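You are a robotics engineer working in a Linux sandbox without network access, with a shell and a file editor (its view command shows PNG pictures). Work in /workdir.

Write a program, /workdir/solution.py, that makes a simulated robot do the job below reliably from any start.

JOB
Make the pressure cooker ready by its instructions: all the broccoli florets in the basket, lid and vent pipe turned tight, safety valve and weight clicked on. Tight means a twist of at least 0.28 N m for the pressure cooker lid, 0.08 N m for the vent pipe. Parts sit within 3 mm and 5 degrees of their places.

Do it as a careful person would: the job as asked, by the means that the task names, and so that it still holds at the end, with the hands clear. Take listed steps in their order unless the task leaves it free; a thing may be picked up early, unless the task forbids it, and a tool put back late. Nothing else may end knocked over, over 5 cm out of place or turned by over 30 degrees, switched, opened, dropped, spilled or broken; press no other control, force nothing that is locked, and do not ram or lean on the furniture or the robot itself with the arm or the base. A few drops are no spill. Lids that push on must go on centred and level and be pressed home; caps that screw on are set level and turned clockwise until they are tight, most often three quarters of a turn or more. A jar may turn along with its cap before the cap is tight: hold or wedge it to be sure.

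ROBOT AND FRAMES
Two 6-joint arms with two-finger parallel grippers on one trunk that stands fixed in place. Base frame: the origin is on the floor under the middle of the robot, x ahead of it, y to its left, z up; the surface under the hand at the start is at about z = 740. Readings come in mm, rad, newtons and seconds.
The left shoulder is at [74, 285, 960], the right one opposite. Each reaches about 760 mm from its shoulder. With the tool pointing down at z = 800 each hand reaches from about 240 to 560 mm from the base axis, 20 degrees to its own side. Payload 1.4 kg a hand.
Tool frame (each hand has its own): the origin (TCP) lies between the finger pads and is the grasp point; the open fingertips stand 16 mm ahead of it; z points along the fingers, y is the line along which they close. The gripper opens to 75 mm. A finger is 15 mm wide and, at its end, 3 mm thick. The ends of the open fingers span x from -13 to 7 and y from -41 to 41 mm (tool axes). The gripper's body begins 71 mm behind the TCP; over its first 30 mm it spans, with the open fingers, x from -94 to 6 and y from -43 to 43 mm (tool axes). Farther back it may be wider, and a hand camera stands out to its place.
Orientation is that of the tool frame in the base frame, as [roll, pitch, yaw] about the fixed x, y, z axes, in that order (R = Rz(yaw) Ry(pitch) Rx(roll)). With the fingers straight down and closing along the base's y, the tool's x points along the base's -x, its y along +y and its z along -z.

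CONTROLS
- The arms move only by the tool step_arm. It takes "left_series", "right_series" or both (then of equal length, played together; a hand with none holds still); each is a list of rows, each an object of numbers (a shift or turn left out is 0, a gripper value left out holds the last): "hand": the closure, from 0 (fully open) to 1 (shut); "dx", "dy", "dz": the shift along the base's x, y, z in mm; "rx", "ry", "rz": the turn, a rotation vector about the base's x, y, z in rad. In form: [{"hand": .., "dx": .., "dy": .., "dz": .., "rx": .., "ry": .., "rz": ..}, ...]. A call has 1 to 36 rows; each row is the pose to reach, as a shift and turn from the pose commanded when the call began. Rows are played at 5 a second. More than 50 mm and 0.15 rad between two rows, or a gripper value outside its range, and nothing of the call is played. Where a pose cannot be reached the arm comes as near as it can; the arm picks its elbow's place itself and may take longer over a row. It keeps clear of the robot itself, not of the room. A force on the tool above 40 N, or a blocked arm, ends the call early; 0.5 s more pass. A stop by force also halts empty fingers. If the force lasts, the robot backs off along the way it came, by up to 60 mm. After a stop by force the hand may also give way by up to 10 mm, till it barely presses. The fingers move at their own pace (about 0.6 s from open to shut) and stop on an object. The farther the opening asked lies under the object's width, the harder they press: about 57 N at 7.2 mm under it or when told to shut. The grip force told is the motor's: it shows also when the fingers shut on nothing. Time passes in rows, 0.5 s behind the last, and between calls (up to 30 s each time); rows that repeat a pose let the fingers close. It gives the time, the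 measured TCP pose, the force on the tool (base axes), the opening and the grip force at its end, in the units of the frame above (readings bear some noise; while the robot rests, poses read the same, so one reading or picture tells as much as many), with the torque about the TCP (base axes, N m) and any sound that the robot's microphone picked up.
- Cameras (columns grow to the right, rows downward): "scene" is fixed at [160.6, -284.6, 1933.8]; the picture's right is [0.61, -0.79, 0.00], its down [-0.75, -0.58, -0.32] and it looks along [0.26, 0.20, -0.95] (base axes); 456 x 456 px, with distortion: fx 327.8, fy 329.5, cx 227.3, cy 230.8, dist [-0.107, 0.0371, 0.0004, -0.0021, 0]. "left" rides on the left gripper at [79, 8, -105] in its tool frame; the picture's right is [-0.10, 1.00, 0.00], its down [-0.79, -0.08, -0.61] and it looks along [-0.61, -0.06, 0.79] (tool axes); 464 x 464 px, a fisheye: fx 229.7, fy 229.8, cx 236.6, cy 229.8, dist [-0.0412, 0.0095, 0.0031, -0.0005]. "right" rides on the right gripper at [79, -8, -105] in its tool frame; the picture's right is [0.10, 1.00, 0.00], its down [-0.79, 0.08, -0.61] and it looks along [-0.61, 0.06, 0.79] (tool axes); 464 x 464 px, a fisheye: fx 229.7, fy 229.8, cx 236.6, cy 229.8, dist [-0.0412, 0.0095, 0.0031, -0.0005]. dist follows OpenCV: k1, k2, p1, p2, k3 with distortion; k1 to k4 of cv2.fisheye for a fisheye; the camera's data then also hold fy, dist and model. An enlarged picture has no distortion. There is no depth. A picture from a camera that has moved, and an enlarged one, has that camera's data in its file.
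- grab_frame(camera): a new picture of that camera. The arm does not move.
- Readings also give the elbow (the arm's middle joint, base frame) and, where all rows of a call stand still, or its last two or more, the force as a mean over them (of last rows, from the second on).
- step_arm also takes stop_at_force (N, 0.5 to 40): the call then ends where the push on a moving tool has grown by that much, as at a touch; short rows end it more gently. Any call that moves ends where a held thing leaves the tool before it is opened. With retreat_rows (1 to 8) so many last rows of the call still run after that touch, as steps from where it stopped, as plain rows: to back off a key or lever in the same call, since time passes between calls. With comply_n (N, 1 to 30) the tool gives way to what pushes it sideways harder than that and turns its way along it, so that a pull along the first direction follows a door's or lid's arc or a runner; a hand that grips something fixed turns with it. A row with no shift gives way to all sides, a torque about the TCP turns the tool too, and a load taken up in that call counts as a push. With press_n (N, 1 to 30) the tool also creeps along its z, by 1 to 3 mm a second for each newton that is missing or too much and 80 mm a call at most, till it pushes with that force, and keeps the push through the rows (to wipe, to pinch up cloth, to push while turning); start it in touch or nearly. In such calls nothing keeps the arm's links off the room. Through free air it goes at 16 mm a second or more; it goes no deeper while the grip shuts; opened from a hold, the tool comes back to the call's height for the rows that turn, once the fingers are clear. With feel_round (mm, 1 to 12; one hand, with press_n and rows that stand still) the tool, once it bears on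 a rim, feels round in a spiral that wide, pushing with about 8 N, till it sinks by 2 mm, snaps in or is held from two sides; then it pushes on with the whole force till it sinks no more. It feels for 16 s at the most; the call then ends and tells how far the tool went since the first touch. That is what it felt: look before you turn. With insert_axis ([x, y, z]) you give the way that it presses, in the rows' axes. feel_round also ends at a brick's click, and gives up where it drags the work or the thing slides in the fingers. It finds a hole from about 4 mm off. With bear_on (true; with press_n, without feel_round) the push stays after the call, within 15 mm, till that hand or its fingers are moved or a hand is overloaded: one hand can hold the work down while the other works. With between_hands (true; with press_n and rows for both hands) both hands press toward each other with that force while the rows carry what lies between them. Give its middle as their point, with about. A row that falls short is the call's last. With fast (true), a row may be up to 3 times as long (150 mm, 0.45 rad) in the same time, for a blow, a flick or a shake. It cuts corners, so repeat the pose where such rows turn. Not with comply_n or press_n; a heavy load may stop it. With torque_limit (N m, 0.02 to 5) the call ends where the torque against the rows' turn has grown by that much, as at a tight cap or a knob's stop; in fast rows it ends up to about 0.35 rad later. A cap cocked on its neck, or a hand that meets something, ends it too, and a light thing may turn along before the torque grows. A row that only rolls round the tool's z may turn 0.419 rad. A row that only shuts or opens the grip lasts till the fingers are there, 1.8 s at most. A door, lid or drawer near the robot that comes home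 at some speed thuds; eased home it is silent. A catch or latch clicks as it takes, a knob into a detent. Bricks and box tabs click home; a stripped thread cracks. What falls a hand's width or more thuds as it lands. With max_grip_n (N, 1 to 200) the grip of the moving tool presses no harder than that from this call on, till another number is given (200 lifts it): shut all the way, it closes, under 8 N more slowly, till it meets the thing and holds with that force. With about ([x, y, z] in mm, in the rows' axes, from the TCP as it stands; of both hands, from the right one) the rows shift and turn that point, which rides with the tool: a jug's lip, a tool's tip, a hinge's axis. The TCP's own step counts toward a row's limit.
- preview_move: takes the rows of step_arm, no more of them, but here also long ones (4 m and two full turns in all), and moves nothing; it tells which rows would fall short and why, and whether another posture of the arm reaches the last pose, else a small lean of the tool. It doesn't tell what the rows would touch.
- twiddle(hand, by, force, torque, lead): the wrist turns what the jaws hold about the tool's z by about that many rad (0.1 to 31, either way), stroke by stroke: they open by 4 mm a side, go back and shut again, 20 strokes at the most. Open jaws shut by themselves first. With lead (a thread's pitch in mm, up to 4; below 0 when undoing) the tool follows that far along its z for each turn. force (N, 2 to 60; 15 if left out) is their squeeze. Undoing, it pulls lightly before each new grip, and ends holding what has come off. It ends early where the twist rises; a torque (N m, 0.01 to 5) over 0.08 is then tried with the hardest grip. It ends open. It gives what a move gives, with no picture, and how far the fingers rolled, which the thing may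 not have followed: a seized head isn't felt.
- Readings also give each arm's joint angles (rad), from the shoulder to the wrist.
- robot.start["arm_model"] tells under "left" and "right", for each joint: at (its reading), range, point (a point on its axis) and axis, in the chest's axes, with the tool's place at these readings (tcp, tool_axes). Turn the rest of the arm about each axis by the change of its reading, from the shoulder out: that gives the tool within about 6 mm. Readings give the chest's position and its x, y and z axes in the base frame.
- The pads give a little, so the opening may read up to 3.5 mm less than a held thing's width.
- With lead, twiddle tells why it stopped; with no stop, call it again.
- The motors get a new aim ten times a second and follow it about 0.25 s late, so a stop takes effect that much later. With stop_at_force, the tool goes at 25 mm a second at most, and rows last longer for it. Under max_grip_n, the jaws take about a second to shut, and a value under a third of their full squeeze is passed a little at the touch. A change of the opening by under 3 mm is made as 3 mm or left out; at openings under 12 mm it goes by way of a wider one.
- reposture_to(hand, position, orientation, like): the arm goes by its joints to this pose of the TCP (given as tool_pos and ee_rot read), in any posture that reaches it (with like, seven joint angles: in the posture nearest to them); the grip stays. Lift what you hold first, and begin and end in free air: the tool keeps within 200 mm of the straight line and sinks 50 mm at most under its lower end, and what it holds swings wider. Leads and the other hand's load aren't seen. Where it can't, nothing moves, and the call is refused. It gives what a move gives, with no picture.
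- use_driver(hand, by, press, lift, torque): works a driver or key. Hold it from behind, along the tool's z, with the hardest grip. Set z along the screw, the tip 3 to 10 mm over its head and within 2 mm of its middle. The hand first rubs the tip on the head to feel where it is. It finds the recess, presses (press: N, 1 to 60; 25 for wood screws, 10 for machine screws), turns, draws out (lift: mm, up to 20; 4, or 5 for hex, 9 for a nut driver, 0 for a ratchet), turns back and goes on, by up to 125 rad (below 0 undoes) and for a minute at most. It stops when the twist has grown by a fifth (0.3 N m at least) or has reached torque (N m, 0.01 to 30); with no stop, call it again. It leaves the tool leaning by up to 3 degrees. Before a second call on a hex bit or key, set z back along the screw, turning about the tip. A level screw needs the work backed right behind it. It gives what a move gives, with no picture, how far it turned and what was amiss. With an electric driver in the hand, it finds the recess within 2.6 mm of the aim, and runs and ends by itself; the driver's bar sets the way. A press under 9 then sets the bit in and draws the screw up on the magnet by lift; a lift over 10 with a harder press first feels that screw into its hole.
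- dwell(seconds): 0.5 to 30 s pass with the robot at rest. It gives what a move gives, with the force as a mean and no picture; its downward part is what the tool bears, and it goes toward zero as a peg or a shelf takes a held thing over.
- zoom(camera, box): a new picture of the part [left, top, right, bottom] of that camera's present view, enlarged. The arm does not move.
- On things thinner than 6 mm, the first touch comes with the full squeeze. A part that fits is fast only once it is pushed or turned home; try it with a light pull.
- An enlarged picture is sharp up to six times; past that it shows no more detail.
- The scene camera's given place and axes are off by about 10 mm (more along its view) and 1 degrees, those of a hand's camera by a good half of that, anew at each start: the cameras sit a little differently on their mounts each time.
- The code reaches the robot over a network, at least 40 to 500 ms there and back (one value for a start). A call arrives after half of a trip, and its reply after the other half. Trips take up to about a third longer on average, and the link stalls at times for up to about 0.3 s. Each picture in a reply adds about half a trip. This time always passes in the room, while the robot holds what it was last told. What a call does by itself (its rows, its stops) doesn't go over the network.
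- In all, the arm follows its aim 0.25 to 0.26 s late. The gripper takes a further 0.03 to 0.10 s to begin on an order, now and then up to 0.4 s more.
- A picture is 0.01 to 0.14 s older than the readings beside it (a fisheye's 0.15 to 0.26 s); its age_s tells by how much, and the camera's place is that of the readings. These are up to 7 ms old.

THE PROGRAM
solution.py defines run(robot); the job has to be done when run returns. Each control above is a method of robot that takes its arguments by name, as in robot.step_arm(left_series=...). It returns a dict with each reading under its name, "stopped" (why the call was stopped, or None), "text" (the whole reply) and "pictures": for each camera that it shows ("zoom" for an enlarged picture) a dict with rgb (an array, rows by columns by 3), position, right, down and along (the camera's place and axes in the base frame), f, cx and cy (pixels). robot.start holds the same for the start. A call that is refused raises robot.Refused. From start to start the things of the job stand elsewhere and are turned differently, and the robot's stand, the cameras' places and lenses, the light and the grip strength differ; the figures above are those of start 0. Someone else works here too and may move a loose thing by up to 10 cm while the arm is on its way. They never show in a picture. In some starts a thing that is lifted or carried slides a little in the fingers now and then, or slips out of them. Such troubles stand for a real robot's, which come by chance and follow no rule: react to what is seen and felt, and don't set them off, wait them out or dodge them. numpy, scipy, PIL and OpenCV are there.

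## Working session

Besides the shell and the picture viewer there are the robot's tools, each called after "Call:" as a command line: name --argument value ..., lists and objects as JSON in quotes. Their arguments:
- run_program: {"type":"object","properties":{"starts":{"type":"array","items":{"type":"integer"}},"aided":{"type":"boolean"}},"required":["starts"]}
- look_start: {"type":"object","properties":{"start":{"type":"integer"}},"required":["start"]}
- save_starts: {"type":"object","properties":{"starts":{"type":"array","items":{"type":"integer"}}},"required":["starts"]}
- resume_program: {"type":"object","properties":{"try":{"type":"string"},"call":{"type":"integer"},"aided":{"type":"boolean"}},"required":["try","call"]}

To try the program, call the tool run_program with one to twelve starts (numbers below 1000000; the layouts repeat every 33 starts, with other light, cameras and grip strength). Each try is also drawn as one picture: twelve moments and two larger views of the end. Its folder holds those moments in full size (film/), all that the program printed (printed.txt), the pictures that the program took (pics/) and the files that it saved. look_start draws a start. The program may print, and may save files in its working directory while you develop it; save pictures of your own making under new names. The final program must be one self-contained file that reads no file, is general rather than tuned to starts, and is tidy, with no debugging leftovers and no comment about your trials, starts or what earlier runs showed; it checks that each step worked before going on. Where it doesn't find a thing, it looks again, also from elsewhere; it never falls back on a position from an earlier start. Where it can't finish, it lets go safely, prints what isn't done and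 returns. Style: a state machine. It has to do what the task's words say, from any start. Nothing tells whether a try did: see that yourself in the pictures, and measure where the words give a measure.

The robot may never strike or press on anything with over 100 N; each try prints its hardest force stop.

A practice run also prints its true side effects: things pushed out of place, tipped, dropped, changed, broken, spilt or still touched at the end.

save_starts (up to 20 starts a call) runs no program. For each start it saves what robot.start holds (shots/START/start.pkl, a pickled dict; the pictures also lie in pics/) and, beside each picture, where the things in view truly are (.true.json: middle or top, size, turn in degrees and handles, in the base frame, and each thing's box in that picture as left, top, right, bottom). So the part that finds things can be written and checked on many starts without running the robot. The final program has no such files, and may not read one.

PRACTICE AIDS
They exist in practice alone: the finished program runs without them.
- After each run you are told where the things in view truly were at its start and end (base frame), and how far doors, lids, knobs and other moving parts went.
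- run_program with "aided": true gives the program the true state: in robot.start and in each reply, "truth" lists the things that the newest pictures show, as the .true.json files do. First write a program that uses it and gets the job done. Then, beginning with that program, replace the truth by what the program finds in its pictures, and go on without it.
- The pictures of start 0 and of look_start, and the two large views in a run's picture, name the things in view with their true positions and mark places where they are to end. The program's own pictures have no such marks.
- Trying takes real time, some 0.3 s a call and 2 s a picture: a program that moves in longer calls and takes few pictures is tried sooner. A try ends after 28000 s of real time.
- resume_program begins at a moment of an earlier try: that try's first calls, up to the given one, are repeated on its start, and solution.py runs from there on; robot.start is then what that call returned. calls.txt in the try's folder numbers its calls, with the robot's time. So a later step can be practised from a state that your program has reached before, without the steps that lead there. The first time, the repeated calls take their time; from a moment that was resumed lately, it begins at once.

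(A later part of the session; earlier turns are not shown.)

```bash
cd /workdir && cat dev/src/50_arm.py dev/src/55_calib.py dev/src/60_plan.py
```

```text
# ---------------------------------------------------------------- moving one arm

class Arm:
    """One arm with its hand camera. Moves are closed on the readings, which takes out the arm's sag."""

    def __init__(self, robot, side, readings):
        self.robot, self.side, self.readings = robot, side, readings
        foot = np.add(robot.start["arm_model"][side]["point"][0], robot.start["chest position"])
        self.reach = Reach([foot[0], foot[1], robot.start["chest position"][2]])
        self.lens = robot.start["pictures"][side]
        self.mount = inverse(self.reading) @ self.camera_as_told(self.lens)
        self.errors = np.zeros(14)
        self.table_tint = np.zeros(3)
        self.held, self.hold, self.lifted = None, None, False
        self.stopped, self.clicks = None, 0

    @property
    def reading(self):
        angles = self.readings[self.side + "_ee_rot"]
        return pose(self.readings[self.side + "_tool_pos"], Rotation.from_euler("xyz", angles).as_matrix())

    @property
    def tool(self):
        return self.actual(self.reading)

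    def hinges(self, reading):
        """The axes of the first eight errors: the foot's two tilts and the six joints' offsets."""
        return [(self.reach.foot, axis) for axis in np.eye(3)[:2]] + self.reach.joints(reading)

    def actual(self, reading):
        """Where the tool is when it is read there. Errors 8 to 10 shift the foot, the last three turn the camera."""
        tool = reading
        for (point, axis), error in zip(self.hinges(reading)[::-1], self.errors[7::-1]):
            tool = turned(tool, turn(error * axis), point)
        return shifted(tool, self.errors[8:11])

    def camera(self, tool):
        return tool @ pose(np.zeros(3), turn(self.errors[11:])) @ self.mount

    def as_read(self, tool):
        reading = tool
        for _ in range(3):
            reading = reading @ inverse(self.actual(reading)) @ tool
        return reading

    @property
    def opening(self):
        return self.readings[self.side + "_opening"]

    @property
    def force(self):
        return np.array(self.readings[self.side + "_wrist_force"], float)

    @staticmethod
    def camera_as_told(picture):
        axes = np.array([picture["right"], picture["down"], picture["along"]], float).T
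        return pose(picture["position"], Rotation.from_matrix(axes).as_matrix())

    def call(self, control, **arguments):
        try:
            reply = getattr(self.robot, control)(**arguments)
        except self.robot.Refused as refusal:
            raise Trouble("%s was refused: %s" % (control, refusal))
        self.readings.update({key: value for key, value in reply.items() if key.startswith(("left_", "right_"))})
        self.stopped = reply.get("stopped")
        self.clicks += len(re.findall("heard:.*(?:snap|click)", reply.get("text", "")))
        return reply

    def view(self, box=None):
        if box is None:
            picture = self.call("grab_frame", camera=self.side)["pictures"][self.side]
        else:
            picture = self.call("zoom", camera=self.side, box=[float(edge) for edge in box])["pictures"]["zoom"]
        return View(picture, self)

    def close_view(self, place, radius):
        """An enlarged picture of a ball of that radius."""
        whole = View(self.lens, self)
        half = np.clip(whole.focal[0] * radius / norm(place - whole.eye), whole.size / 12, whole.size / 3)
        middle = np.clip(whole.project(place), half, whole.size - half)
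        return self.view(np.r_[middle - half, middle + half])

    def finger_view(self):
        return self.close_view(apply(self.tool, [0, 0, 5]), 60)

    def calibrate_camera(self, views):
        """Place the camera on the hand by the fingers' outline, which stays sharp in a blend of pictures."""
        view = views[0]
        view.rgb = np.mean([one.rgb for one in views], 0)
        view.clear = np.pad(np.ones((view.size - 6,) * 2, np.uint8), 3)
        fingers = finger_edges(np.mean([one.opening for one in views]))
        found = fit(view, lambda eye: fingers, view.tool, leeway(14, 14, 0.008, 0.008), search=10)
        if found.score > 0.45:
            self.mount = inverse(found.frame) @ view.camera
        return found.score > 0.45

    def play(self, path, opening=None, rest=1, **options):
        """Run through the poses, five a second. True if nothing stopped the arm."""
        path = [self.as_read(step) for step in path]
        path += path[-1:] * rest
        for first in range(0, len(path), 36):
            start, rows = self.reading, []
            for step in path[first:first + 36]:
                change = np.r_[step[:3, 3] - start[:3, 3], turn_vector(step[:3, :3] @ start[:3, :3].T)]
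                rows.append(dict(zip(("dx", "dy", "dz", "rx", "ry", "rz"), map(float, change))))
                if opening is not None:
                    rows[-1]["hand"] = float(np.clip(1 - opening / FULL_OPENING, 0, 1))
            self.call("step_arm", **{self.side + "_series": rows}, **options)
            if self.stopped:
                return False
        return True

    @staticmethod
    def paced(way, speed):
        """Poses along a densely sampled way, a fifth of a second apart, with a soft start and stop."""
        steps = [gap(a, b) for a, b in zip(way, way[1:])]
        time = np.r_[0, np.cumsum([max(length / speed, angle / min(0.5, speed / 100)) for length, angle in steps])]
        count = int(np.ceil(5 * time[-1])) + 1
        weights = np.minimum(np.minimum(np.arange(count), np.arange(count)[::-1]) + 1, 2)
        places = np.interp(np.cumsum(weights) / weights.sum() * time[-1], time, np.arange(len(way)))
        return [blend(way[int(at)], way[min(int(at) + 1, len(way) - 1)], at % 1) for at in places]

    def line(self, goal, speed=80.0, **options):
        return self.play(self.paced([self.tool, goal], speed), **options)

    def follow(self, way, speed, opening=None):
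        if not self.play(self.paced(way, speed), opening):
            raise Trouble("the %s arm was stopped: %s" % (self.side, self.stopped))

    def steer(self, goal, speed):
        self.follow([self.tool, goal], speed)

    def settle(self, goal, speed=60.0, within=0.8, tries=3):
        """Go straight to the goal and trim until the readings agree with it, but not against something in the way."""
        for _ in range(tries):
            self.steer(goal, speed)
            length, angle = gap(self.tool, goal)
            if length < within and angle < rad(0.8) or self.force @ unit(self.tool[:3, 3] - goal[:3, 3]) > 8:
                break

    def twist(self, point, angle, step, **options):
        """Turn clockwise about an upright axis through the point, that much a row. Gives the angle that was made."""
        start, before = self.tool, self.reach.posture(self.tool)
        angles = np.r_[0, 0, np.arange(step, angle + step / 2, step)]
        for first in range(0, len(angles), 35):
            if not self.play([shifted(turned(start, turn(-one * UP), point), (self.tool[2, 3] - start[2, 3]) * UP)
                              for one in angles[first:first + 35]], **options):
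                break
        change = before - self.reach.posture(self.tool)
        return change[0] + change[5]

    def set_opening(self, opening, **options):
        self.play([self.tool], opening, rest=2, **options)

    def shut(self, squeeze):
        """Close the fingers with that force, until they come no further."""
        for _ in range(4):
            before = self.opening
            self.set_opening(0.0, max_grip_n=squeeze)
            if self.readings[self.side + "_gripper_force"] > 0.6 * min(squeeze, 40) or before - self.opening < 0.5:
                break

    def sweep(self, start, goal):
        """A way that swings about the arm's foot, so that it stays within reach."""
        a, b = self.reach.posture(start), self.reach.posture(goal)
        length, angle = gap(start, goal)
        count = int(max(length / 25, max(angle, abs(b[5] - a[5])) / 0.15)) + 2
        way = []
        for share in np.linspace(0, 1, count):
            step = self.reach.tool(a + share * (b - a))
            step[2, 3] = start[2, 3] + share * (goal[2, 3] - start[2, 3])
            way.append(step)
        return way

    def drawn_in(self, tool):
        """The pose, moved toward the arm's foot as far as it needs to be within reach."""
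        inward = -toward(self.reach.bearing(tool[:3, 3]))
        for distance in range(0, 90, 6):
            if self.slack(shifted(tool, distance * inward)) > 0:
                return shifted(tool, distance * inward)
        return tool

    def slack(self, tools):
        """How far the poses are inside the arm's limits, which hold for the roll as it is read."""
        return self.reach.slack(tools @ turned(np.eye(4), turn(-self.errors[7] * UP), np.array([-HAND_CRANK, 0, 0])))

    def clearance(self, room, tools, balls):
        """For each pose, how far the forearm and the balls that ride with the tool are from the room."""
        centres = np.einsum("...ij,nj->...ni", tools[..., :3, :3], balls[:, :3]) + tools[..., None, :3, 3]
        return np.minimum(room.clearance(centres, balls[:, 3:]), room.clearance(self.reach.forearm(tools), FOREARM_BALLS))

    def route(self, goal, room, balls):
        """The lowest way up, across and down that keeps the balls clear of the room."""
        start, best = self.tool, None
        ends = self.clearance(room, np.array([start, goal]), balls)
        for height in np.arange(min(start[2, 3], goal[2, 3]), max(TABLE + 330, start[2, 3] + 1), 15.0):
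            tops = [self.drawn_in(raised(end, height - end[2, 3])) if height > end[2, 3] else end
                    for end in (start, goal)]
            across = np.array(self.sweep(*tops))
            needed = np.minimum(np.min([np.minimum(least, 18) - 2 + 0.3 * np.linalg.norm(across[:, :3, 3] - end[:3, 3], axis=1)
                                        for least, end in zip(ends, (start, goal))], 0), 18)
            shafts = np.array([[blend(end, top, share) for share in (0.2, 0.4, 0.7)]
                               for end, top in zip((start, goal), tops)])
            merit = (min(np.min(self.clearance(room, across, balls) - needed), 0)
                     + min(np.min(self.clearance(room, shafts, balls).T - np.minimum(ends, 8) + 2), 0)
                     + 2 * min(self.slack(across).min() + 5, 0))
            if best is None or merit > best[0]:
                best = (merit, [start, *across, goal])
            if merit >= 0:
                break
        return best[1]

    def shape(self, opening=None):
        """The balls that fill the hand and what it holds."""
        balls = hand_shape(max(self.opening, opening or 0.0))
        if self.held is None:
            return balls
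        load = self.held.balls()
        load[:, :3] = apply(self.hold, load[:, :3])
        return np.vstack([balls, load])

    def travel(self, goal, room, opening=None):
        self.follow(self.route(goal, room, self.shape(opening)), 170.0 if self.held is None else 120.0, opening)
        if gap(self.tool, goal)[0] > 4:
            self.settle(goal, within=3.0)


# ---------------------------------------------------------------- calibrating the arms on what they see

ERROR_SPREAD = np.r_[rad([0.4, 0.5, 0.7, 0.7, 1.3, 2.0, 2.0, 4.0]), 4.0, 4.0, 4.0, rad([0.4, 0.4, 0.4])]


class Calibration:
    """Finds both arms' errors from sightings of things that stand upright on the table and have not moved."""

    def __init__(self, arms):
        self.arms, self.sightings, self.marks = list(arms), [], {}

    def add(self, view, frame, thing, level):
        """The thing was seen at this frame; its foot is known to be at that level."""
        local = inverse(view.camera) @ frame
        point = apply(frame, thing.pivot * UP)
        self.marks.setdefault(thing.mark, point[:2].copy())
        self.sightings.append((view.arm, view.reading, apply(local, thing.pivot * UP), local[:3, 2], thing.mark,
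                               level + thing.pivot, not thing.small))

    def solve(self, rounds=2):
        marks = list(self.marks)
        size = 28 + 2 * len(marks)
        for _ in range(rounds):
            prior = np.r_[np.tile(ERROR_SPREAD, 2), np.full(2 * len(marks), 1000.0)] ** -2
            normal = np.diag(prior)
            pull = -prior * np.r_[self.arms[0].errors, self.arms[1].errors, np.zeros(2 * len(marks))]
            for arm, reading, local_point, local_axis, mark, height, wide in self.sightings:
                tool = arm.actual(reading)
                camera = arm.camera(tool)
                point, axis = apply(camera, local_point), camera[:3, :3] @ local_axis
                hinges = arm.hinges(reading) + [(tool[:3, 3], one) for one in tool[:3, :3].T]
                origins, axes = (np.array(part) for part in zip(*hinges))
                turns = np.vstack([np.cross(axes, point - origins).T, np.cross(axes, UP).T[:2]])
                slope = np.zeros((5, size))
                first = 14 * self.arms.index(arm)
                slope[:, first:first + 14] = np.hstack([turns[:, :8], np.eye(5)[:, :3], turns[:, 8:]])
                first = 28 + 2 * marks.index(mark)
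                slope[:2, first:first + 2] = -np.eye(2)
                sight, distance = unit(point - camera[:3, 3]), norm(point - camera[:3, 3])
                along = np.outer(sight, sight)
                weight = np.eye(5) / (0.01 + distance / 30000 if wide else 0.05)
                weight[:3, :3] = (np.eye(3) - along) / (0.5 + (distance / 280) ** 2) + along / (1 + (distance / 150) ** 2)
                miss = weight @ np.r_[self.marks[mark] - point[:2], height - point[2], -axis[:2]]
                slope = weight @ slope
                trust = 1 / (1 + miss @ miss / 30)
                normal += trust * slope.T @ slope
                pull += trust * slope.T @ miss
            change = np.linalg.solve(normal, pull)
            for index, arm in enumerate(self.arms):
                arm.errors = arm.errors + change[14 * index:14 * index + 14]
            for index, mark in enumerate(marks):
                self.marks[mark] = self.marks[mark] + change[28 + 2 * index:30 + 2 * index]


# ---------------------------------------------------------------- planning grips, stopovers and the pot's way

HOVER, NEAR = 60.0, 24.0
STOPOVER = 7.0
Move = collections.namedtuple("Move", "arm tool spot cost")


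def effort(arm, tools, room, opening):
    """What speaks against each pose of the tool; infinite where it is out of reach or would hit something."""
    slack = np.min([arm.slack(tools), arm.slack(backed(tools, NEAR)) + 4, arm.slack(raised(tools, NEAR)) + 4], 0)
    cost, within = np.full(slack.shape, np.inf), slack > 4
    tools, balls = tools[within], hand_shape(opening)
    clearance = np.minimum(arm.clearance(room, tools, balls), arm.clearance(room, backed(tools, 40), balls))
    strain = (np.maximum(24 - slack[within], 0) / 5 + np.maximum(14 - clearance, 0) / 2
              + 4 * np.arccos(np.clip(-tools[:, 2, 2], -1, 1)) + 0.6 * np.abs(arm.reach.posture(tools)[5]))
    cost[within] = np.where(clearance > 1, strain, np.inf)
    return cost


def margins(points, chart, posts):
    """How far the points are from everything that stands on the table, and from its edges."""
    least = np.min([look_up(layer, points) for layer in (chart.inside, chart.card, chart.low)], 0)
    for x, y, _, outer, _ in posts:
        least = np.minimum(least, np.hypot(points[..., 0] - x, points[..., 1] - y) - outer)
    return least


def free_spots(thing, room, feet, keep_off):
    """Frames in which the thing could be set down, on the table or on the board, and what speaks against each."""
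    points = GRID[::3, ::3].reshape(-1, 2)
    board = look_up(room.chart.board, points)
    margin = margins(points, room.chart, np.vstack([room.posts, keep_off])) - thing.radius
    margin = np.minimum(margin, np.where(board > 0, board - thing.radius, 1.5 * (-board - min(thing.radius, 22))))
    distance = np.min([np.linalg.norm(points - foot[:2], axis=1) for foot in feet], 0)
    spots, taken = [], np.zeros(len(points), bool)
    for index in np.argsort(distance / 20 - np.minimum(margin, 45)):
        if margin[index] > 8 and distance[index] < 640 and not taken[index]:
            taken |= np.linalg.norm(points - points[index], axis=1) < 40
            spots.append((pose([*points[index], room.chart.level(points[index])]), max(35 - margin[index], 0) / 6))
    return spots


def plan_move(thing, arms, room, goal=None, keep_off=None):
    """The first move of the easiest way to bring the thing to one of the goal's frames in the first arm's hand,
    or None if there is no way.

    With keep_off, posts that mark ground to be cleared, the thing is to be set down somewhere else.
    """
    grips, drawbacks, fitting = (np.array(part) for part in zip(*thing.grips()))

    def rate(arm, frames):
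        """For each frame and grip, the effort in the best stance and the tool's pose in it."""
        stances = [thing.stances(frame) for frame in frames]
        tools = np.concatenate(stances)[:, None] @ grips
        cuts = np.cumsum([len(some) for some in stances])[:-1]
        costs = np.split(effort(arm, tools, room, thing.opening), cuts)
        return np.array([cost.min(0) for cost in costs]), tools[costs[0].argmin(0), np.arange(len(grips))]

    finish = np.where(fitting, drawbacks, np.inf)
    if goal is not None:
        finish += effort(arms[0], goal[:, None] @ grips, room, thing.release).min(0)
    here = [rate(arm, [thing.frame]) for arm in arms]
    total = here[0][0][0] + finish
    best = Move(arms[0], here[0][1][total.argmin()], None, total.min() if keep_off is None else np.inf)
    spots = free_spots(thing, room, [arm.reach.foot for arm in arms], NO_POSTS if keep_off is None else keep_off)
    if spots and best.cost > finish.min() + STOPOVER + 3:
        frames, levels, against = zip(*[(frame, spot[2, 3], cost) for spot, cost in spots for frame in thing.rests(spot)])
        there = [rate(arm, frames)[0] + np.array(against)[:, None] for arm in arms]
        onward = np.min(there[0] + finish, 1)
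        for costs in there * 2 if keep_off is None else []:
            leaving = np.min(costs + onward[:, None], 0) + drawbacks + STOPOVER
            onward = np.minimum(onward, np.min(costs + leaving, 1))
        for arm, (cost, tools), costs in zip(arms, here, there):
            total = cost + drawbacks + costs + onward[:, None] + STOPOVER
            if total.min() < best.cost:
                spot, index = np.unravel_index(total.argmin(), total.shape)
                best = Move(arm, tools[index], (frames[spot], levels[spot]), total.min())
    return best if best.cost < np.inf else None


def taking_effort(arm, thing, frame, room):
    grips = np.array([one for one, _, _ in thing.grips()])
    return effort(arm, thing.stances(frame)[:, None] @ grips, room, thing.opening).min()


def plan_pull(lid, arm, room):
    """Where to nip a lid that is out of reach, and the shift that brings it within reach."""
    bearing = arm.reach.bearing(lid.place)
    shifts = np.array([-length * toward(bearing + rad(angle)) for length in range(30, 161, 13) for angle in range(-40, 41, 10)])
    ways = lid.place + np.linspace(0, 1, 6)[:, None, None] * shifts
    spare = np.minimum(margins(ways, room.chart, room.posts), look_up(room.chart.board, ways)) - lid.radius
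    spare = np.min(spare + np.maximum(12 - spare[0], 0), 0)
    taking = [min(taking_effort(arm, Lid(), shifted(lid.frame, shift + 15 * toward(bearing)), room), 60 + shift @ toward(bearing) / 8)
              for shift in shifts]
    tools = pose(lid.place, turn(bearing * UP)) @ np.array([one for one, _, _ in lid.grips()])
    pulls = np.tile(tools, (3, len(shifts), 1, 1, 1))
    pulls[..., :3, 3] += np.array([0, 0.5, 1])[:, None, None, None] * shifts[:, None]
    clearance = arm.clearance(room, pulls, hand_shape(lid.opening)).min(0)
    cost = ((taking + np.linalg.norm(shifts, axis=1) / 40 + np.maximum(25 - spare, 0) / 4)[:, None]
            + np.maximum(25 - clearance, 0) / 3 + np.maximum(20 - arm.slack(tools), 0) / 2)
    cost[(spare[:, None] < 5) | (clearance < 3) | (arm.slack(tools) < -12)] = np.inf
    if cost.min() == np.inf:
        raise Trouble("the lid is out of reach")
    shift, index = np.unravel_index(cost.argmin(), cost.shape)
    return tools[index], shifts[shift]


def plan_way(pot, foot, chart, loose):
    """Points along which to slide the pot to where the arm works best, and the loose things that are in the way."""
    ground = np.min([chart.inside + 16, chart.board, chart.low, chart.card - 45], 0) - 80
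    points = GRID[::2, ::2].reshape(-1, 2)
    distance = np.linalg.norm(points - foot[:2], axis=1)
    ends = points[(look_up(ground, points) > 8) & (distance > 290) & (distance < 410)]
    if not len(ends):
        raise Trouble("there is no room for the pot within reach")
    shares = np.linspace(0, 1, 21)[:, None]
    across = unit(ends - pot.place[:2])[:, ::-1] * [1, -1]
    bows = np.arange(-120, 121, 15)
    ways = (pot.place[:2] + shares * (ends - pot.place[:2])[:, None, None]
            + bows[:, None, None] * np.sin(np.pi * shares) * across[:, None, None])
    room = look_up(ground, ways)
    room = np.min(room + np.maximum(22 - room[..., :1], 0) * np.maximum(1 - 4 * shares[:, 0], 0), 2)
    distance = np.linalg.norm(ends - foot[:2], axis=1)[:, None]
    cost = (np.maximum(22 - room, 0) ** 2 / 25 + np.abs(bows) / 60 + np.linalg.norm(ends - pot.place[:2], axis=1)[:, None] / 80
            + np.maximum(np.abs(distance - 335) - 20, 0) ** 2 / 110)
    gaps = []
    for thing in loose:
        apart = np.linalg.norm(ways - thing.middle[:2], axis=3)
        passing = np.min(apart - np.minimum(80 + thing.radius + 14, apart[..., :1] - 2 + 40 * shares[:, 0]), 2)
        gaps.append(np.minimum(passing, apart[..., -1] - (150 if thing.small else 0)))
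        cost += np.where(gaps[-1] < 0, 12 if thing.radius > 90 else 6, np.maximum(15 - gaps[-1], 0) / 8)
    best = np.unravel_index(cost.argmin(), cost.shape)
    return ways[best], [thing for thing, spare in zip(loose, gaps) if spare[best] < 0]
```

```bash
cd /workdir && cat dev/src/57_search.py dev/src/70_bench.py
```

```text
# ---------------------------------------------------------------- searching the table

CELL = 3.0
GRID = np.stack(np.meshgrid(np.arange(130, 1000, CELL), np.arange(-750, 870, CELL), indexing="ij"), -1)


def plan_view(view, height):
    """The picture laid onto a level plane, and where it shows that plane well."""
    points = np.dstack([GRID, np.full(GRID.shape[:2], height)])
    pixels = view.project(points)
    steep = np.linalg.norm(points - view.eye, axis=-1) < 2.6 * (view.eye[2] - height)
    return view.sample(view.sharp, pixels), view.shows(pixels) & steep


def tints(logs):
    """Red over green, green over blue, and green, as logarithms."""
    return logs @ np.array([[1, 0, 0], [-1, 1, 1], [0, -1, 0]], np.float32)


def table_tint(views):
    """The commonest colour on the table's level before the robot."""
    samples = []
    for view in views:
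        image, shown = plan_view(view, TABLE)
        samples.append(tints(image[shown & (np.abs(GRID - [520, 60]) < [200, 450]).all(2)]))
    samples = np.vstack(samples)
    tint = np.median(samples, 0)
    for _ in range(3):
        tint = np.median(samples[np.linalg.norm(samples[:, :2] - tint[:2], axis=1) < 0.2], 0)
    return tint


def circle_places(view, radius, height, count=4):
    """Where the picture shows circles of about that radius at about that height."""
    image, shown = plan_view(view, height)
    slope = cv2.Sobel(image, cv2.CV_32F, 0, 1) + 1j * cv2.Sobel(image, cv2.CV_32F, 1, 0)
    slope = (slope * slope).sum(2) / ((np.abs(slope) ** 2).sum(2) + 1.0) * shown
    steps = np.arange(-int(1.2 * radius / CELL), int(1.2 * radius / CELL) + 1) * CELL
    offsets, votes = steps[:, None] + 1j * steps, 0
    for scale in (0.93, 1.0, 1.07):
        band = np.exp(-0.5 * ((np.abs(offsets) - scale * radius) / 3) ** 2)
        kernel = band / band.sum() * np.exp(2j * np.angle(offsets))
        votes = np.maximum(votes, sum(cv2.filter2D(part(slope), -1, part(kernel), borderType=cv2.BORDER_CONSTANT)
                                      for part in (np.real, np.imag)))
    tops = (votes == ndimage.maximum_filter(votes, 15)) & (votes > 0.2)
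    return GRID[tops][np.argsort(-votes[tops])[:count]]


def coloured_right(view, frame, bands):
    """Whether circles round the thing's middle are as warm in colour, beside the table's, as they should be."""
    for radius, height, least, most in bands:
        pixels = view.project(apply(frame, circle(radius, height)))
        warmth = (tints(view.sample(view.sharp, pixels)) - view.arm.table_tint)[view.shows(pixels), :2].sum(1)
        if len(warmth) and np.mean((warmth > least) & (warmth < most)) < 0.5:
            return False
    return True


def best_cluster(votes, width):
    """Of (place, merit, ...) tuples, those around the place that has most merit near it."""
    def near(vote):
        return [other for other in votes if flat_distance(vote[0], other[0]) < width]
    return max((near(vote) for vote in votes), key=lambda group: sum(one[1] for one in group), default=[])


def round_sightings(thing, views, others=()):
    """Fits of a big round thing, clear of the others, that agree with each other, as (place, merit, view, fit)."""
    votes = []
    for view in views:
        for x, y in circle_places(view, thing.radius - 2, thing.level + thing.pivot):
            if any(flat_distance((x, y), other.place) < 0.6 * (thing.radius + other.radius) for other in others):
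                continue
            found = fit(view, thing.edges, pose([x, y, thing.level]), leeway(18, 18, 0.05), 12, thing.pivot)
            if found.seen > 0.45 and found.score > 0.48 and coloured_right(view, found.frame, thing.bands):
                merit = (found.score - 0.35) * np.exp(-0.5 * ((found.place[2] - thing.level) / 30) ** 2)
                votes.append((found.place, merit, view, found))
    return best_cluster(votes, 55)


def hidden_by(view, things, margin=4.0):
    """The picture's pixels that those things cover."""
    return view.covered([thing.hull(margin) for thing in things if thing.frame is not None])


def blobs(view, thing, height, hidden=False):
    """Patches of the thing's colour and size, as (place at that height, pixels)."""
    blur = 0.8 if view.fisheye is not None else 2.0
    mask = thing.coloured(tints(view.logs(blur)) - view.arm.table_tint) & (view.clear > 0) & ~np.asarray(hidden)
    count, labels = cv2.connectedComponents(cv2.morphologyEx(mask.astype(np.uint8), cv2.MORPH_CLOSE, np.ones((3, 3))))
    found = []
    for label in 1 + np.flatnonzero(np.bincount(labels.ravel(), minlength=count)[1:] >= 12):
        pixels = np.argwhere(labels == label)[:, ::-1].astype(float)
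        middle = pixels.mean(0)
        ray, right, down = view.rays(middle + [[0, 0], [1, 0], [0, 1]])
        place = view.on_level(middle, height)
        area = len(pixels) * norm(np.cross(right - ray, down - ray)) * norm(place - view.eye) ** 2
        narrow, wide = np.linalg.eigvalsh(np.cov(pixels.T) + np.eye(2) / 12)
        compact = wide < 12 * narrow and len(pixels) > 7 * np.sqrt(narrow * wide)
        if ray[2] < -0.15 and compact and thing.area[0] < area < thing.area[1]:
            found.append((place, pixels))
    return found


def small_sightings(thing, views, covers, chart):
    """Places on the table where a small thing seems to be, the likeliest first."""
    votes = []
    for view in views:
        for place, _ in blobs(view, thing, TABLE + 3 + thing.pivot, hidden_by(view, covers)):
            if chart.on_table(place, -8) and norm(place - view.eye) < 750:
                votes.append((place, (350 / max(norm(place - view.eye), 250)) ** 2))
    places = []
    while votes:
        group = best_cluster(votes, 22)
        places.append(np.average([vote[0] for vote in group], 0, [vote[1] for vote in group]))
        votes = [vote for vote in votes if flat_distance(vote[0], places[-1]) > 35]
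    return places


def distance_map(mask):
    """The distance from the marked cells in mm, negative inside them."""
    if not mask.any():
        return np.full(mask.shape, 1000.0)
    return CELL * (ndimage.distance_transform_edt(~mask) - ndimage.distance_transform_edt(mask))


def look_up(chart, points):
    cells = np.round((np.asarray(points)[..., :2] - GRID[0, 0]) / CELL).astype(int)
    return chart[np.clip(cells[..., 0], 0, chart.shape[0] - 1), np.clip(cells[..., 1], 0, chart.shape[1] - 1)]


def opened(mask, cells):
    return cv2.morphologyEx(mask.astype(np.uint8), cv2.MORPH_OPEN, np.ones((cells, cells))) > 0


class Chart:
    """The table without the job's parts: its edges, the prep board, other low things and the instruction card."""

    def __init__(self, views, things, drying_place):
        layers = []
        for view in views:
            image, shown = plan_view(view, TABLE + 3)
            pixels = np.clip(np.round(view.project(np.dstack([GRID, np.full(shown.shape, TABLE + 3)]))), 0, view.size - 1)
            shown &= ~hidden_by(view, things, 6)[pixels[..., 1].astype(int), pixels[..., 0].astype(int)]
            layers.append(np.ma.array(tints(image) - view.arm.table_tint, mask=np.dstack([~shown] * 3)))
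        red, green, light = np.moveaxis(np.ma.median(np.ma.stack(layers), 0).filled(0.0), 2, 0)
        grey, yellow = red + green < -0.2, green - red + 0.25 * light > 0.21
        wood = ~grey & ~yellow
        x, y = GRID[:, 0, 0], GRID[0, :, 1]
        share = ndimage.uniform_filter1d(wood[:, (y > -300) & (y < 500)].mean(1), 3)
        self.front = x[np.flatnonzero((share < 0.35) & (x < 420)).max(initial=0)] + CELL
        share = ndimage.uniform_filter1d(wood[(x > self.front + 5) & (x < self.front + 330)].mean(0), 3)
        self.right = y[np.flatnonzero((share < 0.2) & (y < -380)).max(initial=0)] + CELL
        self.left = y[np.flatnonzero((share < 0.2) & (y > 480)).min(initial=len(y) - 1)] - CELL
        self.inside = np.min([GRID[..., 0] - self.front, GRID[..., 1] - self.right, self.left - GRID[..., 1]], 0)

        board = np.zeros(wood.shape, np.uint8)
        cream = opened((red < -0.14) & (light > 0.5) & (self.inside > 0) & (GRID[..., 0] < self.front + 280), 3)
        count, labels = cv2.connectedComponents(cv2.dilate(cream.astype(np.uint8), np.ones((9, 9))))
        if count > 1:
            cells = np.argwhere(cream & (labels == np.argmax(np.bincount(labels[cream]))))[:, ::-1]
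            cv2.fillConvexPoly(board, np.round(cv2.boxPoints(cv2.minAreaRect(cells))).astype(np.int32), 1)
        self.board = distance_map(board > 0)
        other = (self.inside > 6) & (self.board > 7)
        self.card = distance_map(opened(grey & other & (GRID[..., 0] > self.front + 280), 15))
        _, labels = cv2.connectedComponents(opened(yellow & other & (red > -0.25), 4).astype(np.uint8))
        low = (labels > 0) & (np.bincount(labels.ravel())[labels] * CELL ** 2 > 800)
        self.low = distance_map(low | (np.linalg.norm(GRID - drying_place[:2], axis=2) < 100))

    def on_table(self, place, margin):
        return look_up(self.inside, place) > margin and look_up(self.card, place) > margin

    def level(self, place):
        return TABLE + 8.0 if look_up(self.board, place) < 0 else TABLE


NO_POSTS = np.zeros((0, 5))


class Room:
    """All that a hand and its load have to keep clear of."""

    def __init__(self, chart, posts):
        self.chart, self.posts = chart, np.vstack([NO_POSTS, *posts])

    def clearance(self, centres, sizes):
        """For each bunch of balls, with their radii and allowances, the least distance from the room."""
        height, (radii, allowances) = centres[..., 2], sizes.T

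        def apart(beside, above):
            return np.hypot(np.maximum(beside, 0), np.maximum(above, 0)) + np.minimum(np.maximum(beside, above), 0)

        least = height - TABLE + allowances
        for x, y, inner, outer, top in self.posts:
            close = np.hypot(centres[..., 0, 0] - x, centres[..., 0, 1] - y) < outer + 320
            out = np.hypot(centres[close, :, 0] - x, centres[close, :, 1] - y)
            distance = apart(np.maximum(out - outer, inner - out), height[close] - top)
            least[close] = np.minimum(least[close], distance + allowances)
        if self.chart is not None:
            least = np.minimum(least, centres[..., 1] - self.chart.right)
            for layer, top in ((self.chart.board, 8), (self.chart.low, 12), (self.chart.card, 275)):
                least = np.minimum(least, apart(look_up(layer, centres), height - TABLE - top) + allowances)
        return np.min(least - radii, -1)


# ---------------------------------------------------------------- finding, taking and setting down

# Azimuth (degrees), radius, height, pitch and roll (degrees) of the postures from which the table is searched.
LOOKOUTS = {"left": [(-35, 300, 250, 8, 0), (-20, 330, 220, 3, 60), (-12, 320, 240, 28, 0), (22, 310, 240, 20, 0),
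                     (18, 330, 220, 3, -65)],
            "right": [(40, 300, 250, 8, 0), (15, 330, 220, 3, -60), (18, 320, 240, 28, 0), (-4, 300, 240, 12, 0),
                      (5, 330, 220, 3, 60)]}


class Bench:
    """The two arms and what they know of the table."""

    def __init__(self, robot):
        readings = dict(robot.start)
        self.left, self.right = self.arms = [Arm(robot, side, readings) for side in ("left", "right")]
        self.calibration, self.chart = Calibration(self.arms), None
        self.pot, self.lid, self.basket, self.trivet, self.ring = self.big = [Pot(), Lid(), Basket(), Trivet(), Ring()]
        self.pipe, self.valve, self.weight, self.florets = Pipe(), Valve(), Weight(), [Floret() for _ in range(3)]
        self.things = self.big + [self.pipe, self.valve, self.weight] + self.florets
        self.ring.level = TABLE + 15

    def room(self, *without):
        if self.chart is None:
            return Room(None, [[(520, 50, SOLID, 400, TABLE + 120)]])
        held = [arm.held for arm in self.arms]
        return Room(self.chart, [thing.obstacles() for thing in self.things
                                 if thing.frame is not None and thing not in without and thing not in held])

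    def park(self, arm):
        """Draw the arm up and swing it out to its own side, as far as the wall allows."""
        azimuths = [45] if arm is self.left else [-5] if self.chart is None else [-45, -35, -25, -15, -5]
        tools = np.array([arm.reach.tool([rad(azimuth), 250, 220, 0.1, 0, 0]) for azimuth in azimuths])
        tool = tools[np.argmax(np.minimum(arm.clearance(self.room(), tools, hand_shape(FULL_OPENING)), 50))]
        if gap(arm.tool, tool)[0] > 30:
            arm.travel(tool, self.room())

    def use(self, arm):
        self.park(self.right if arm is self.left else self.left)

    def look_about(self, arm, swing=0.0):
        """Go from lookout to lookout and give a picture at each."""
        self.use(arm)
        for azimuth, radius, height, pitch, roll in LOOKOUTS[arm.side]:
            posture = [rad(azimuth + swing), radius, height, rad(pitch), 0, rad(roll)]
            arm.travel(arm.reach.tool(posture), self.room(), FULL_OPENING)
            yield arm.view()

    def survey(self, swing):
        """Calibrate both hands, chart the table and find the things on it."""
        views = []
        for arm in self.arms:
            own, fingers = zip(*[(view, arm.finger_view()) for view in self.look_about(arm, swing)])
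            if not arm.calibrate_camera(fingers):
                raise Trouble("the %s camera does not make out its fingers" % arm.side)
            for view in own:
                view.aim()
            arm.table_tint = table_tint(own)
            views += own
        self.calibration = Calibration(self.arms)
        for thing in self.big:
            sightings = round_sightings(thing, views)
            if not sightings:
                raise Trouble("the %s is not to be seen" % thing.name)
            for _, _, view, found in sightings:
                self.calibration.add(view, found.frame, thing, thing.level)
        self.calibration.solve(4)
        for view in views:
            view.aim()
        for thing in self.big:
            thing.frame = thing.find_turn(views, pose([*self.calibration.marks[thing.mark], thing.level]))
            thing.fitted = True
        self.chart = Chart(views, self.big[:4], self.ring.place)
        for thing in self.things[len(self.big):]:
            self.pick_out(thing, views)

    def pick_out(self, thing, views):
        """Find roughly where a thing stands on the table. True if these pictures show it."""
        if thing.small:
            covers = [self.pot, self.lid, self.basket] + [self.ring] * (thing is self.weight)
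            claimed = [other.place for other in self.things
                       if other is not thing and other.name == thing.name and other.frame is not None]
            places = [place for place in small_sightings(thing, views, covers, self.chart)
                      if all(flat_distance(place, other) > 30 for other in claimed)]
            levels = [self.chart.level(place) for place in places]
            if not places and self.lid.frame is not None:
                levels = [self.lid.place[2] + 25]
                places = [place for view in views for place, _ in blobs(view, thing, levels[0] + thing.pivot)
                          if 28 < flat_distance(place, self.lid.place) < 85 and norm(place - view.eye) < 350]
            if not places:
                return False
            thing.level = levels[0]
            frame = pose([*places[0][:2], thing.level])
        else:
            others = [other for other in self.big[1:] if other.name != thing.name and other.frame is not None
                      and flat_distance(other.place, self.pot.place) > self.pot.radius]
            sightings = round_sightings(thing, views, others)
            if not sightings:
                return False
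            _, _, view, found = max(sightings, key=lambda one: one[1])
            frame = thing.find_turn([view], found.frame)
        thing.frame, thing.mark, thing.fitted = frame, object(), not thing.small
        return True

    def search(self, arm, thing):
        """Look for a thing that is not where it was: from here, from higher up, then from all the lookouts."""
        if self.pick_out(thing, [arm.view()]):
            return
        arm.travel(arm.drawn_in(raised(arm.tool, max(TABLE + 230 - arm.tool[2, 3], 0))), self.room(), FULL_OPENING)
        if self.pick_out(thing, [arm.view()]):
            return
        for swing in (0, 8):
            for other in sorted(self.arms, key=lambda one: one is not arm):
                if self.pick_out(thing, list(self.look_about(other, swing))):
                    return
        raise Trouble("the %s is nowhere to be seen" % thing.name)

    def sight(self, arm, thing, spread):
        """Measure a thing at rest that is thought to be within that spread of its frame. True if it is there."""
        view = arm.close_view(thing.middle, thing.top / 2 + 12 + 1.5 * spread) if thing.small else arm.view()
        frame = thing.measure(view, spread)
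        if frame is None:
            return False
        if flat_distance(frame[:3, 3], thing.place) > 20:
            thing.mark = object()
        if thing.bands and tilt_of(frame) < rad(4) and abs(frame[2, 3] - thing.level) < 10:
            local = inverse(view.camera) @ frame
            self.calibration.add(view, frame, thing, thing.level)
            self.calibration.solve(1)
            view.aim()
            frame = view.camera @ local
        thing.frame, thing.fitted = frame, True
        return True

    def inspect(self, thing):
        """Get a close look at a thing of which only the place is known."""
        for _ in range(4):
            if thing.frame is None:
                self.search(self.left, thing)
            if thing.fitted:
                return
            tools = pose(thing.middle) @ np.array([grip(np.zeros(3), 80, lean, yaw) for lean in (0, 20, 40)
                                                   for yaw in range(0, 360, 20)])
            costs = np.array([effort(arm, tools, self.room(), FULL_OPENING) for arm in self.arms])
            side, index = np.unravel_index(costs.argmin(), costs.shape)
            if costs.min() == np.inf:
                raise Trouble("the %s is out of reach" % thing.name)
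            self.use(self.arms[side])
            self.arms[side].travel(tools[index], self.room(), FULL_OPENING)
            if not self.sight(self.arms[side], thing, 22):
                self.search(self.arms[side], thing)
        if not thing.fitted:
            raise Trouble("the %s cannot be made out" % thing.name)

    def grasp(self, arm, thing, tool):
        """Steer the fingers to that pose on the thing and shut them. False if it turned out to be elsewhere."""
        own = inverse(thing.frame) @ tool
        self.use(arm)
        arm.travel(arm.drawn_in(backed(tool, HOVER)), self.room(), thing.opening)
        for back, spread in ((NEAR, 15), (0, 6)):
            if not self.sight(arm, thing, spread):
                arm.line(arm.drawn_in(raised(arm.tool, 50)))
                self.search(arm, thing)
                return False
            length, angle = gap(thing.frame @ own, tool)
            if length > 1.2 * spread or angle > rad(15):
                arm.line(arm.drawn_in(raised(arm.tool, back)))
                return False
            tool = thing.frame @ own
            lift = thing.small * max(thing.bottom + 2.2 - apply(tool, fingertips(thing.opening))[:, 2].min(), 0)
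            arm.settle(backed(raised(tool, lift), back), 50.0)
        arm.shut(thing.squeeze)
        thing.mark = object()
        if not thing.width[0] < arm.opening < thing.width[1]:
            self.let_go(arm, thing.opening)
            raise Trouble("the fingers missed the " + thing.name)
        arm.held, arm.hold, arm.lifted = thing, inverse(raised(tool, lift)) @ thing.frame, False
        return True

    def take(self, arm, thing, tool):
        if not self.grasp(arm, thing, tool):
            return False
        arm.lifted = True
        arm.steer(arm.drawn_in(raised(arm.tool, 30)), 50.0)
        self.check_hold(arm)
        return True

    def check_hold(self, arm, view=None):
        """See that the thing is still in the hand, and how it sits there."""
        thing = arm.held
        thing.frame = arm.tool @ arm.hold
        if arm.opening < thing.width[0]:
            raise Trouble("the %s slipped out of the fingers" % thing.name)
        if thing.edges:
            view = view or (arm.close_view(thing.middle, thing.top / 2 + 16) if thing.small else arm.view())
            pinch, across = apply(arm.tool, 8 * UP), arm.tool[:3, 1]
            fits = [fit(view, thing.edges, turned(thing.frame, turn(swing * across), pinch),
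                        leeway_in_hand(arm.tool, 3, 0.06), 6, thing.pivot) for swing in (0, -0.08, 0.08, -0.2, 0.2)]
            found = max(fits, key=lambda one: one.score - 0.2 * gap(one.frame, thing.frame)[1])
            if found.score > thing.least_score:
                thing.frame, arm.hold = found.frame, inverse(arm.tool) @ found.frame

    def easiest(self, arm, frames):
        """Of the frames that the held thing might get, the one that suits the arm best."""
        cost = effort(arm, frames @ inverse(arm.hold), self.room(), arm.held.release)
        return frames[np.argmin(np.where(cost < np.inf, cost, 1000 - arm.slack(frames @ inverse(arm.hold))))]

    def let_go(self, arm, opening, rise=45.0):
        if arm.held:
            arm.held.frame, arm.held = arm.tool @ arm.hold, None
        arm.set_opening(opening, max_grip_n=200)
        arm.line(arm.drawn_in(raised(arm.tool, rise)), 60.0)

    def set_down(self, arm, frame, level):
        thing = arm.held
        frame = self.easiest(arm, spun(frame, [0, np.pi] if is_lying(frame) else thing.symmetry))
        arm.travel(arm.drawn_in(raised(frame, 25) @ inverse(arm.hold)), self.room())
        self.check_hold(arm)
        arm.settle(raised(frame, 10) @ inverse(arm.hold), 50.0)
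        arm.steer(raised(frame, -1) @ inverse(arm.hold), 20.0)
        self.let_go(arm, thing.release)
        thing.frame, thing.level = frame, level

    def put_aside(self, arm):
        """Set down what the hand holds, on a free spot near by."""
        thing, room = arm.held, self.room()
        thing.frame = arm.tool @ arm.hold
        choices = [(effort(arm, thing.stances(frame) @ inverse(arm.hold), room, thing.release).min() + against
                    + flat_distance(spot[:3, 3], thing.place) / 50, frame, spot[2, 3])
                   for spot, against in free_spots(thing, room, [arm.reach.foot], NO_POSTS) for frame in thing.rests(spot)]
        cost, frame, level = min(choices, key=lambda choice: choice[0], default=(np.inf, None, None))
        if cost == np.inf:
            raise Trouble("there is nowhere to set the %s down" % thing.name)
        self.set_down(arm, frame, level)

    def free_hand(self, arm):
        """After trouble: set down what is still held, or note where it was lost, and back off."""
        thing = arm.held
        if thing is not None and arm.lifted:
            arm.shut(thing.squeeze)
            if arm.opening > thing.width[0]:
                arm.line(arm.drawn_in(raised(arm.tool, 25)), 40.0)
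                return self.put_aside(arm)
            frame, arm.held = arm.tool @ arm.hold, None
            thing.level = self.chart.level(frame[:3, 3])
            thing.frame, thing.fitted = shifted(levelled(frame), (thing.level - frame[2, 3]) * UP), False
        if arm.held or arm.clearance(self.room(), arm.tool[None], arm.shape())[0] < 20:
            self.let_go(arm, min(arm.opening + 12, FULL_OPENING))

    def pull_lid_nearer(self):
        arm, lid = self.left, FarLid()
        lid.frame = self.lid.frame
        tool, shift = plan_pull(lid, arm, self.room(self.lid))
        try:
            if self.grasp(arm, lid, tool):
                arm.steer(shifted(arm.tool, shift), 40.0)
                lid.frame, arm.held = arm.tool @ arm.hold, None
                arm.set_opening(lid.release, max_grip_n=200)
                arm.steer(backed(arm.tool, NEAR), 40.0)
                arm.steer(raised(arm.tool, 70), 60.0)
                if not self.sight(arm, lid, 20):
                    self.search(arm, lid)
        finally:
            self.lid.frame, self.lid.mark = lid.frame, object()

    def fetch(self, thing, goal=None, keep_off=None):
        """Get a thing into the left hand with a grip that suits the goal, or else just off the ground to keep off."""
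        for _ in range(10):
            self.inspect(thing)
            move = plan_move(thing, self.arms, self.room(thing), goal, keep_off)
            if move is None and thing is self.lid:
                self.pull_lid_nearer()
            elif move is None:
                raise Trouble("there is no way to take the " + thing.name)
            elif self.take(move.arm, thing, move.tool):
                if move.spot:
                    self.set_down(move.arm, *move.spot)
                if not move.spot or keep_off is not None:
                    return
        raise Trouble("the %s could not be got hold of" % thing.name)
```

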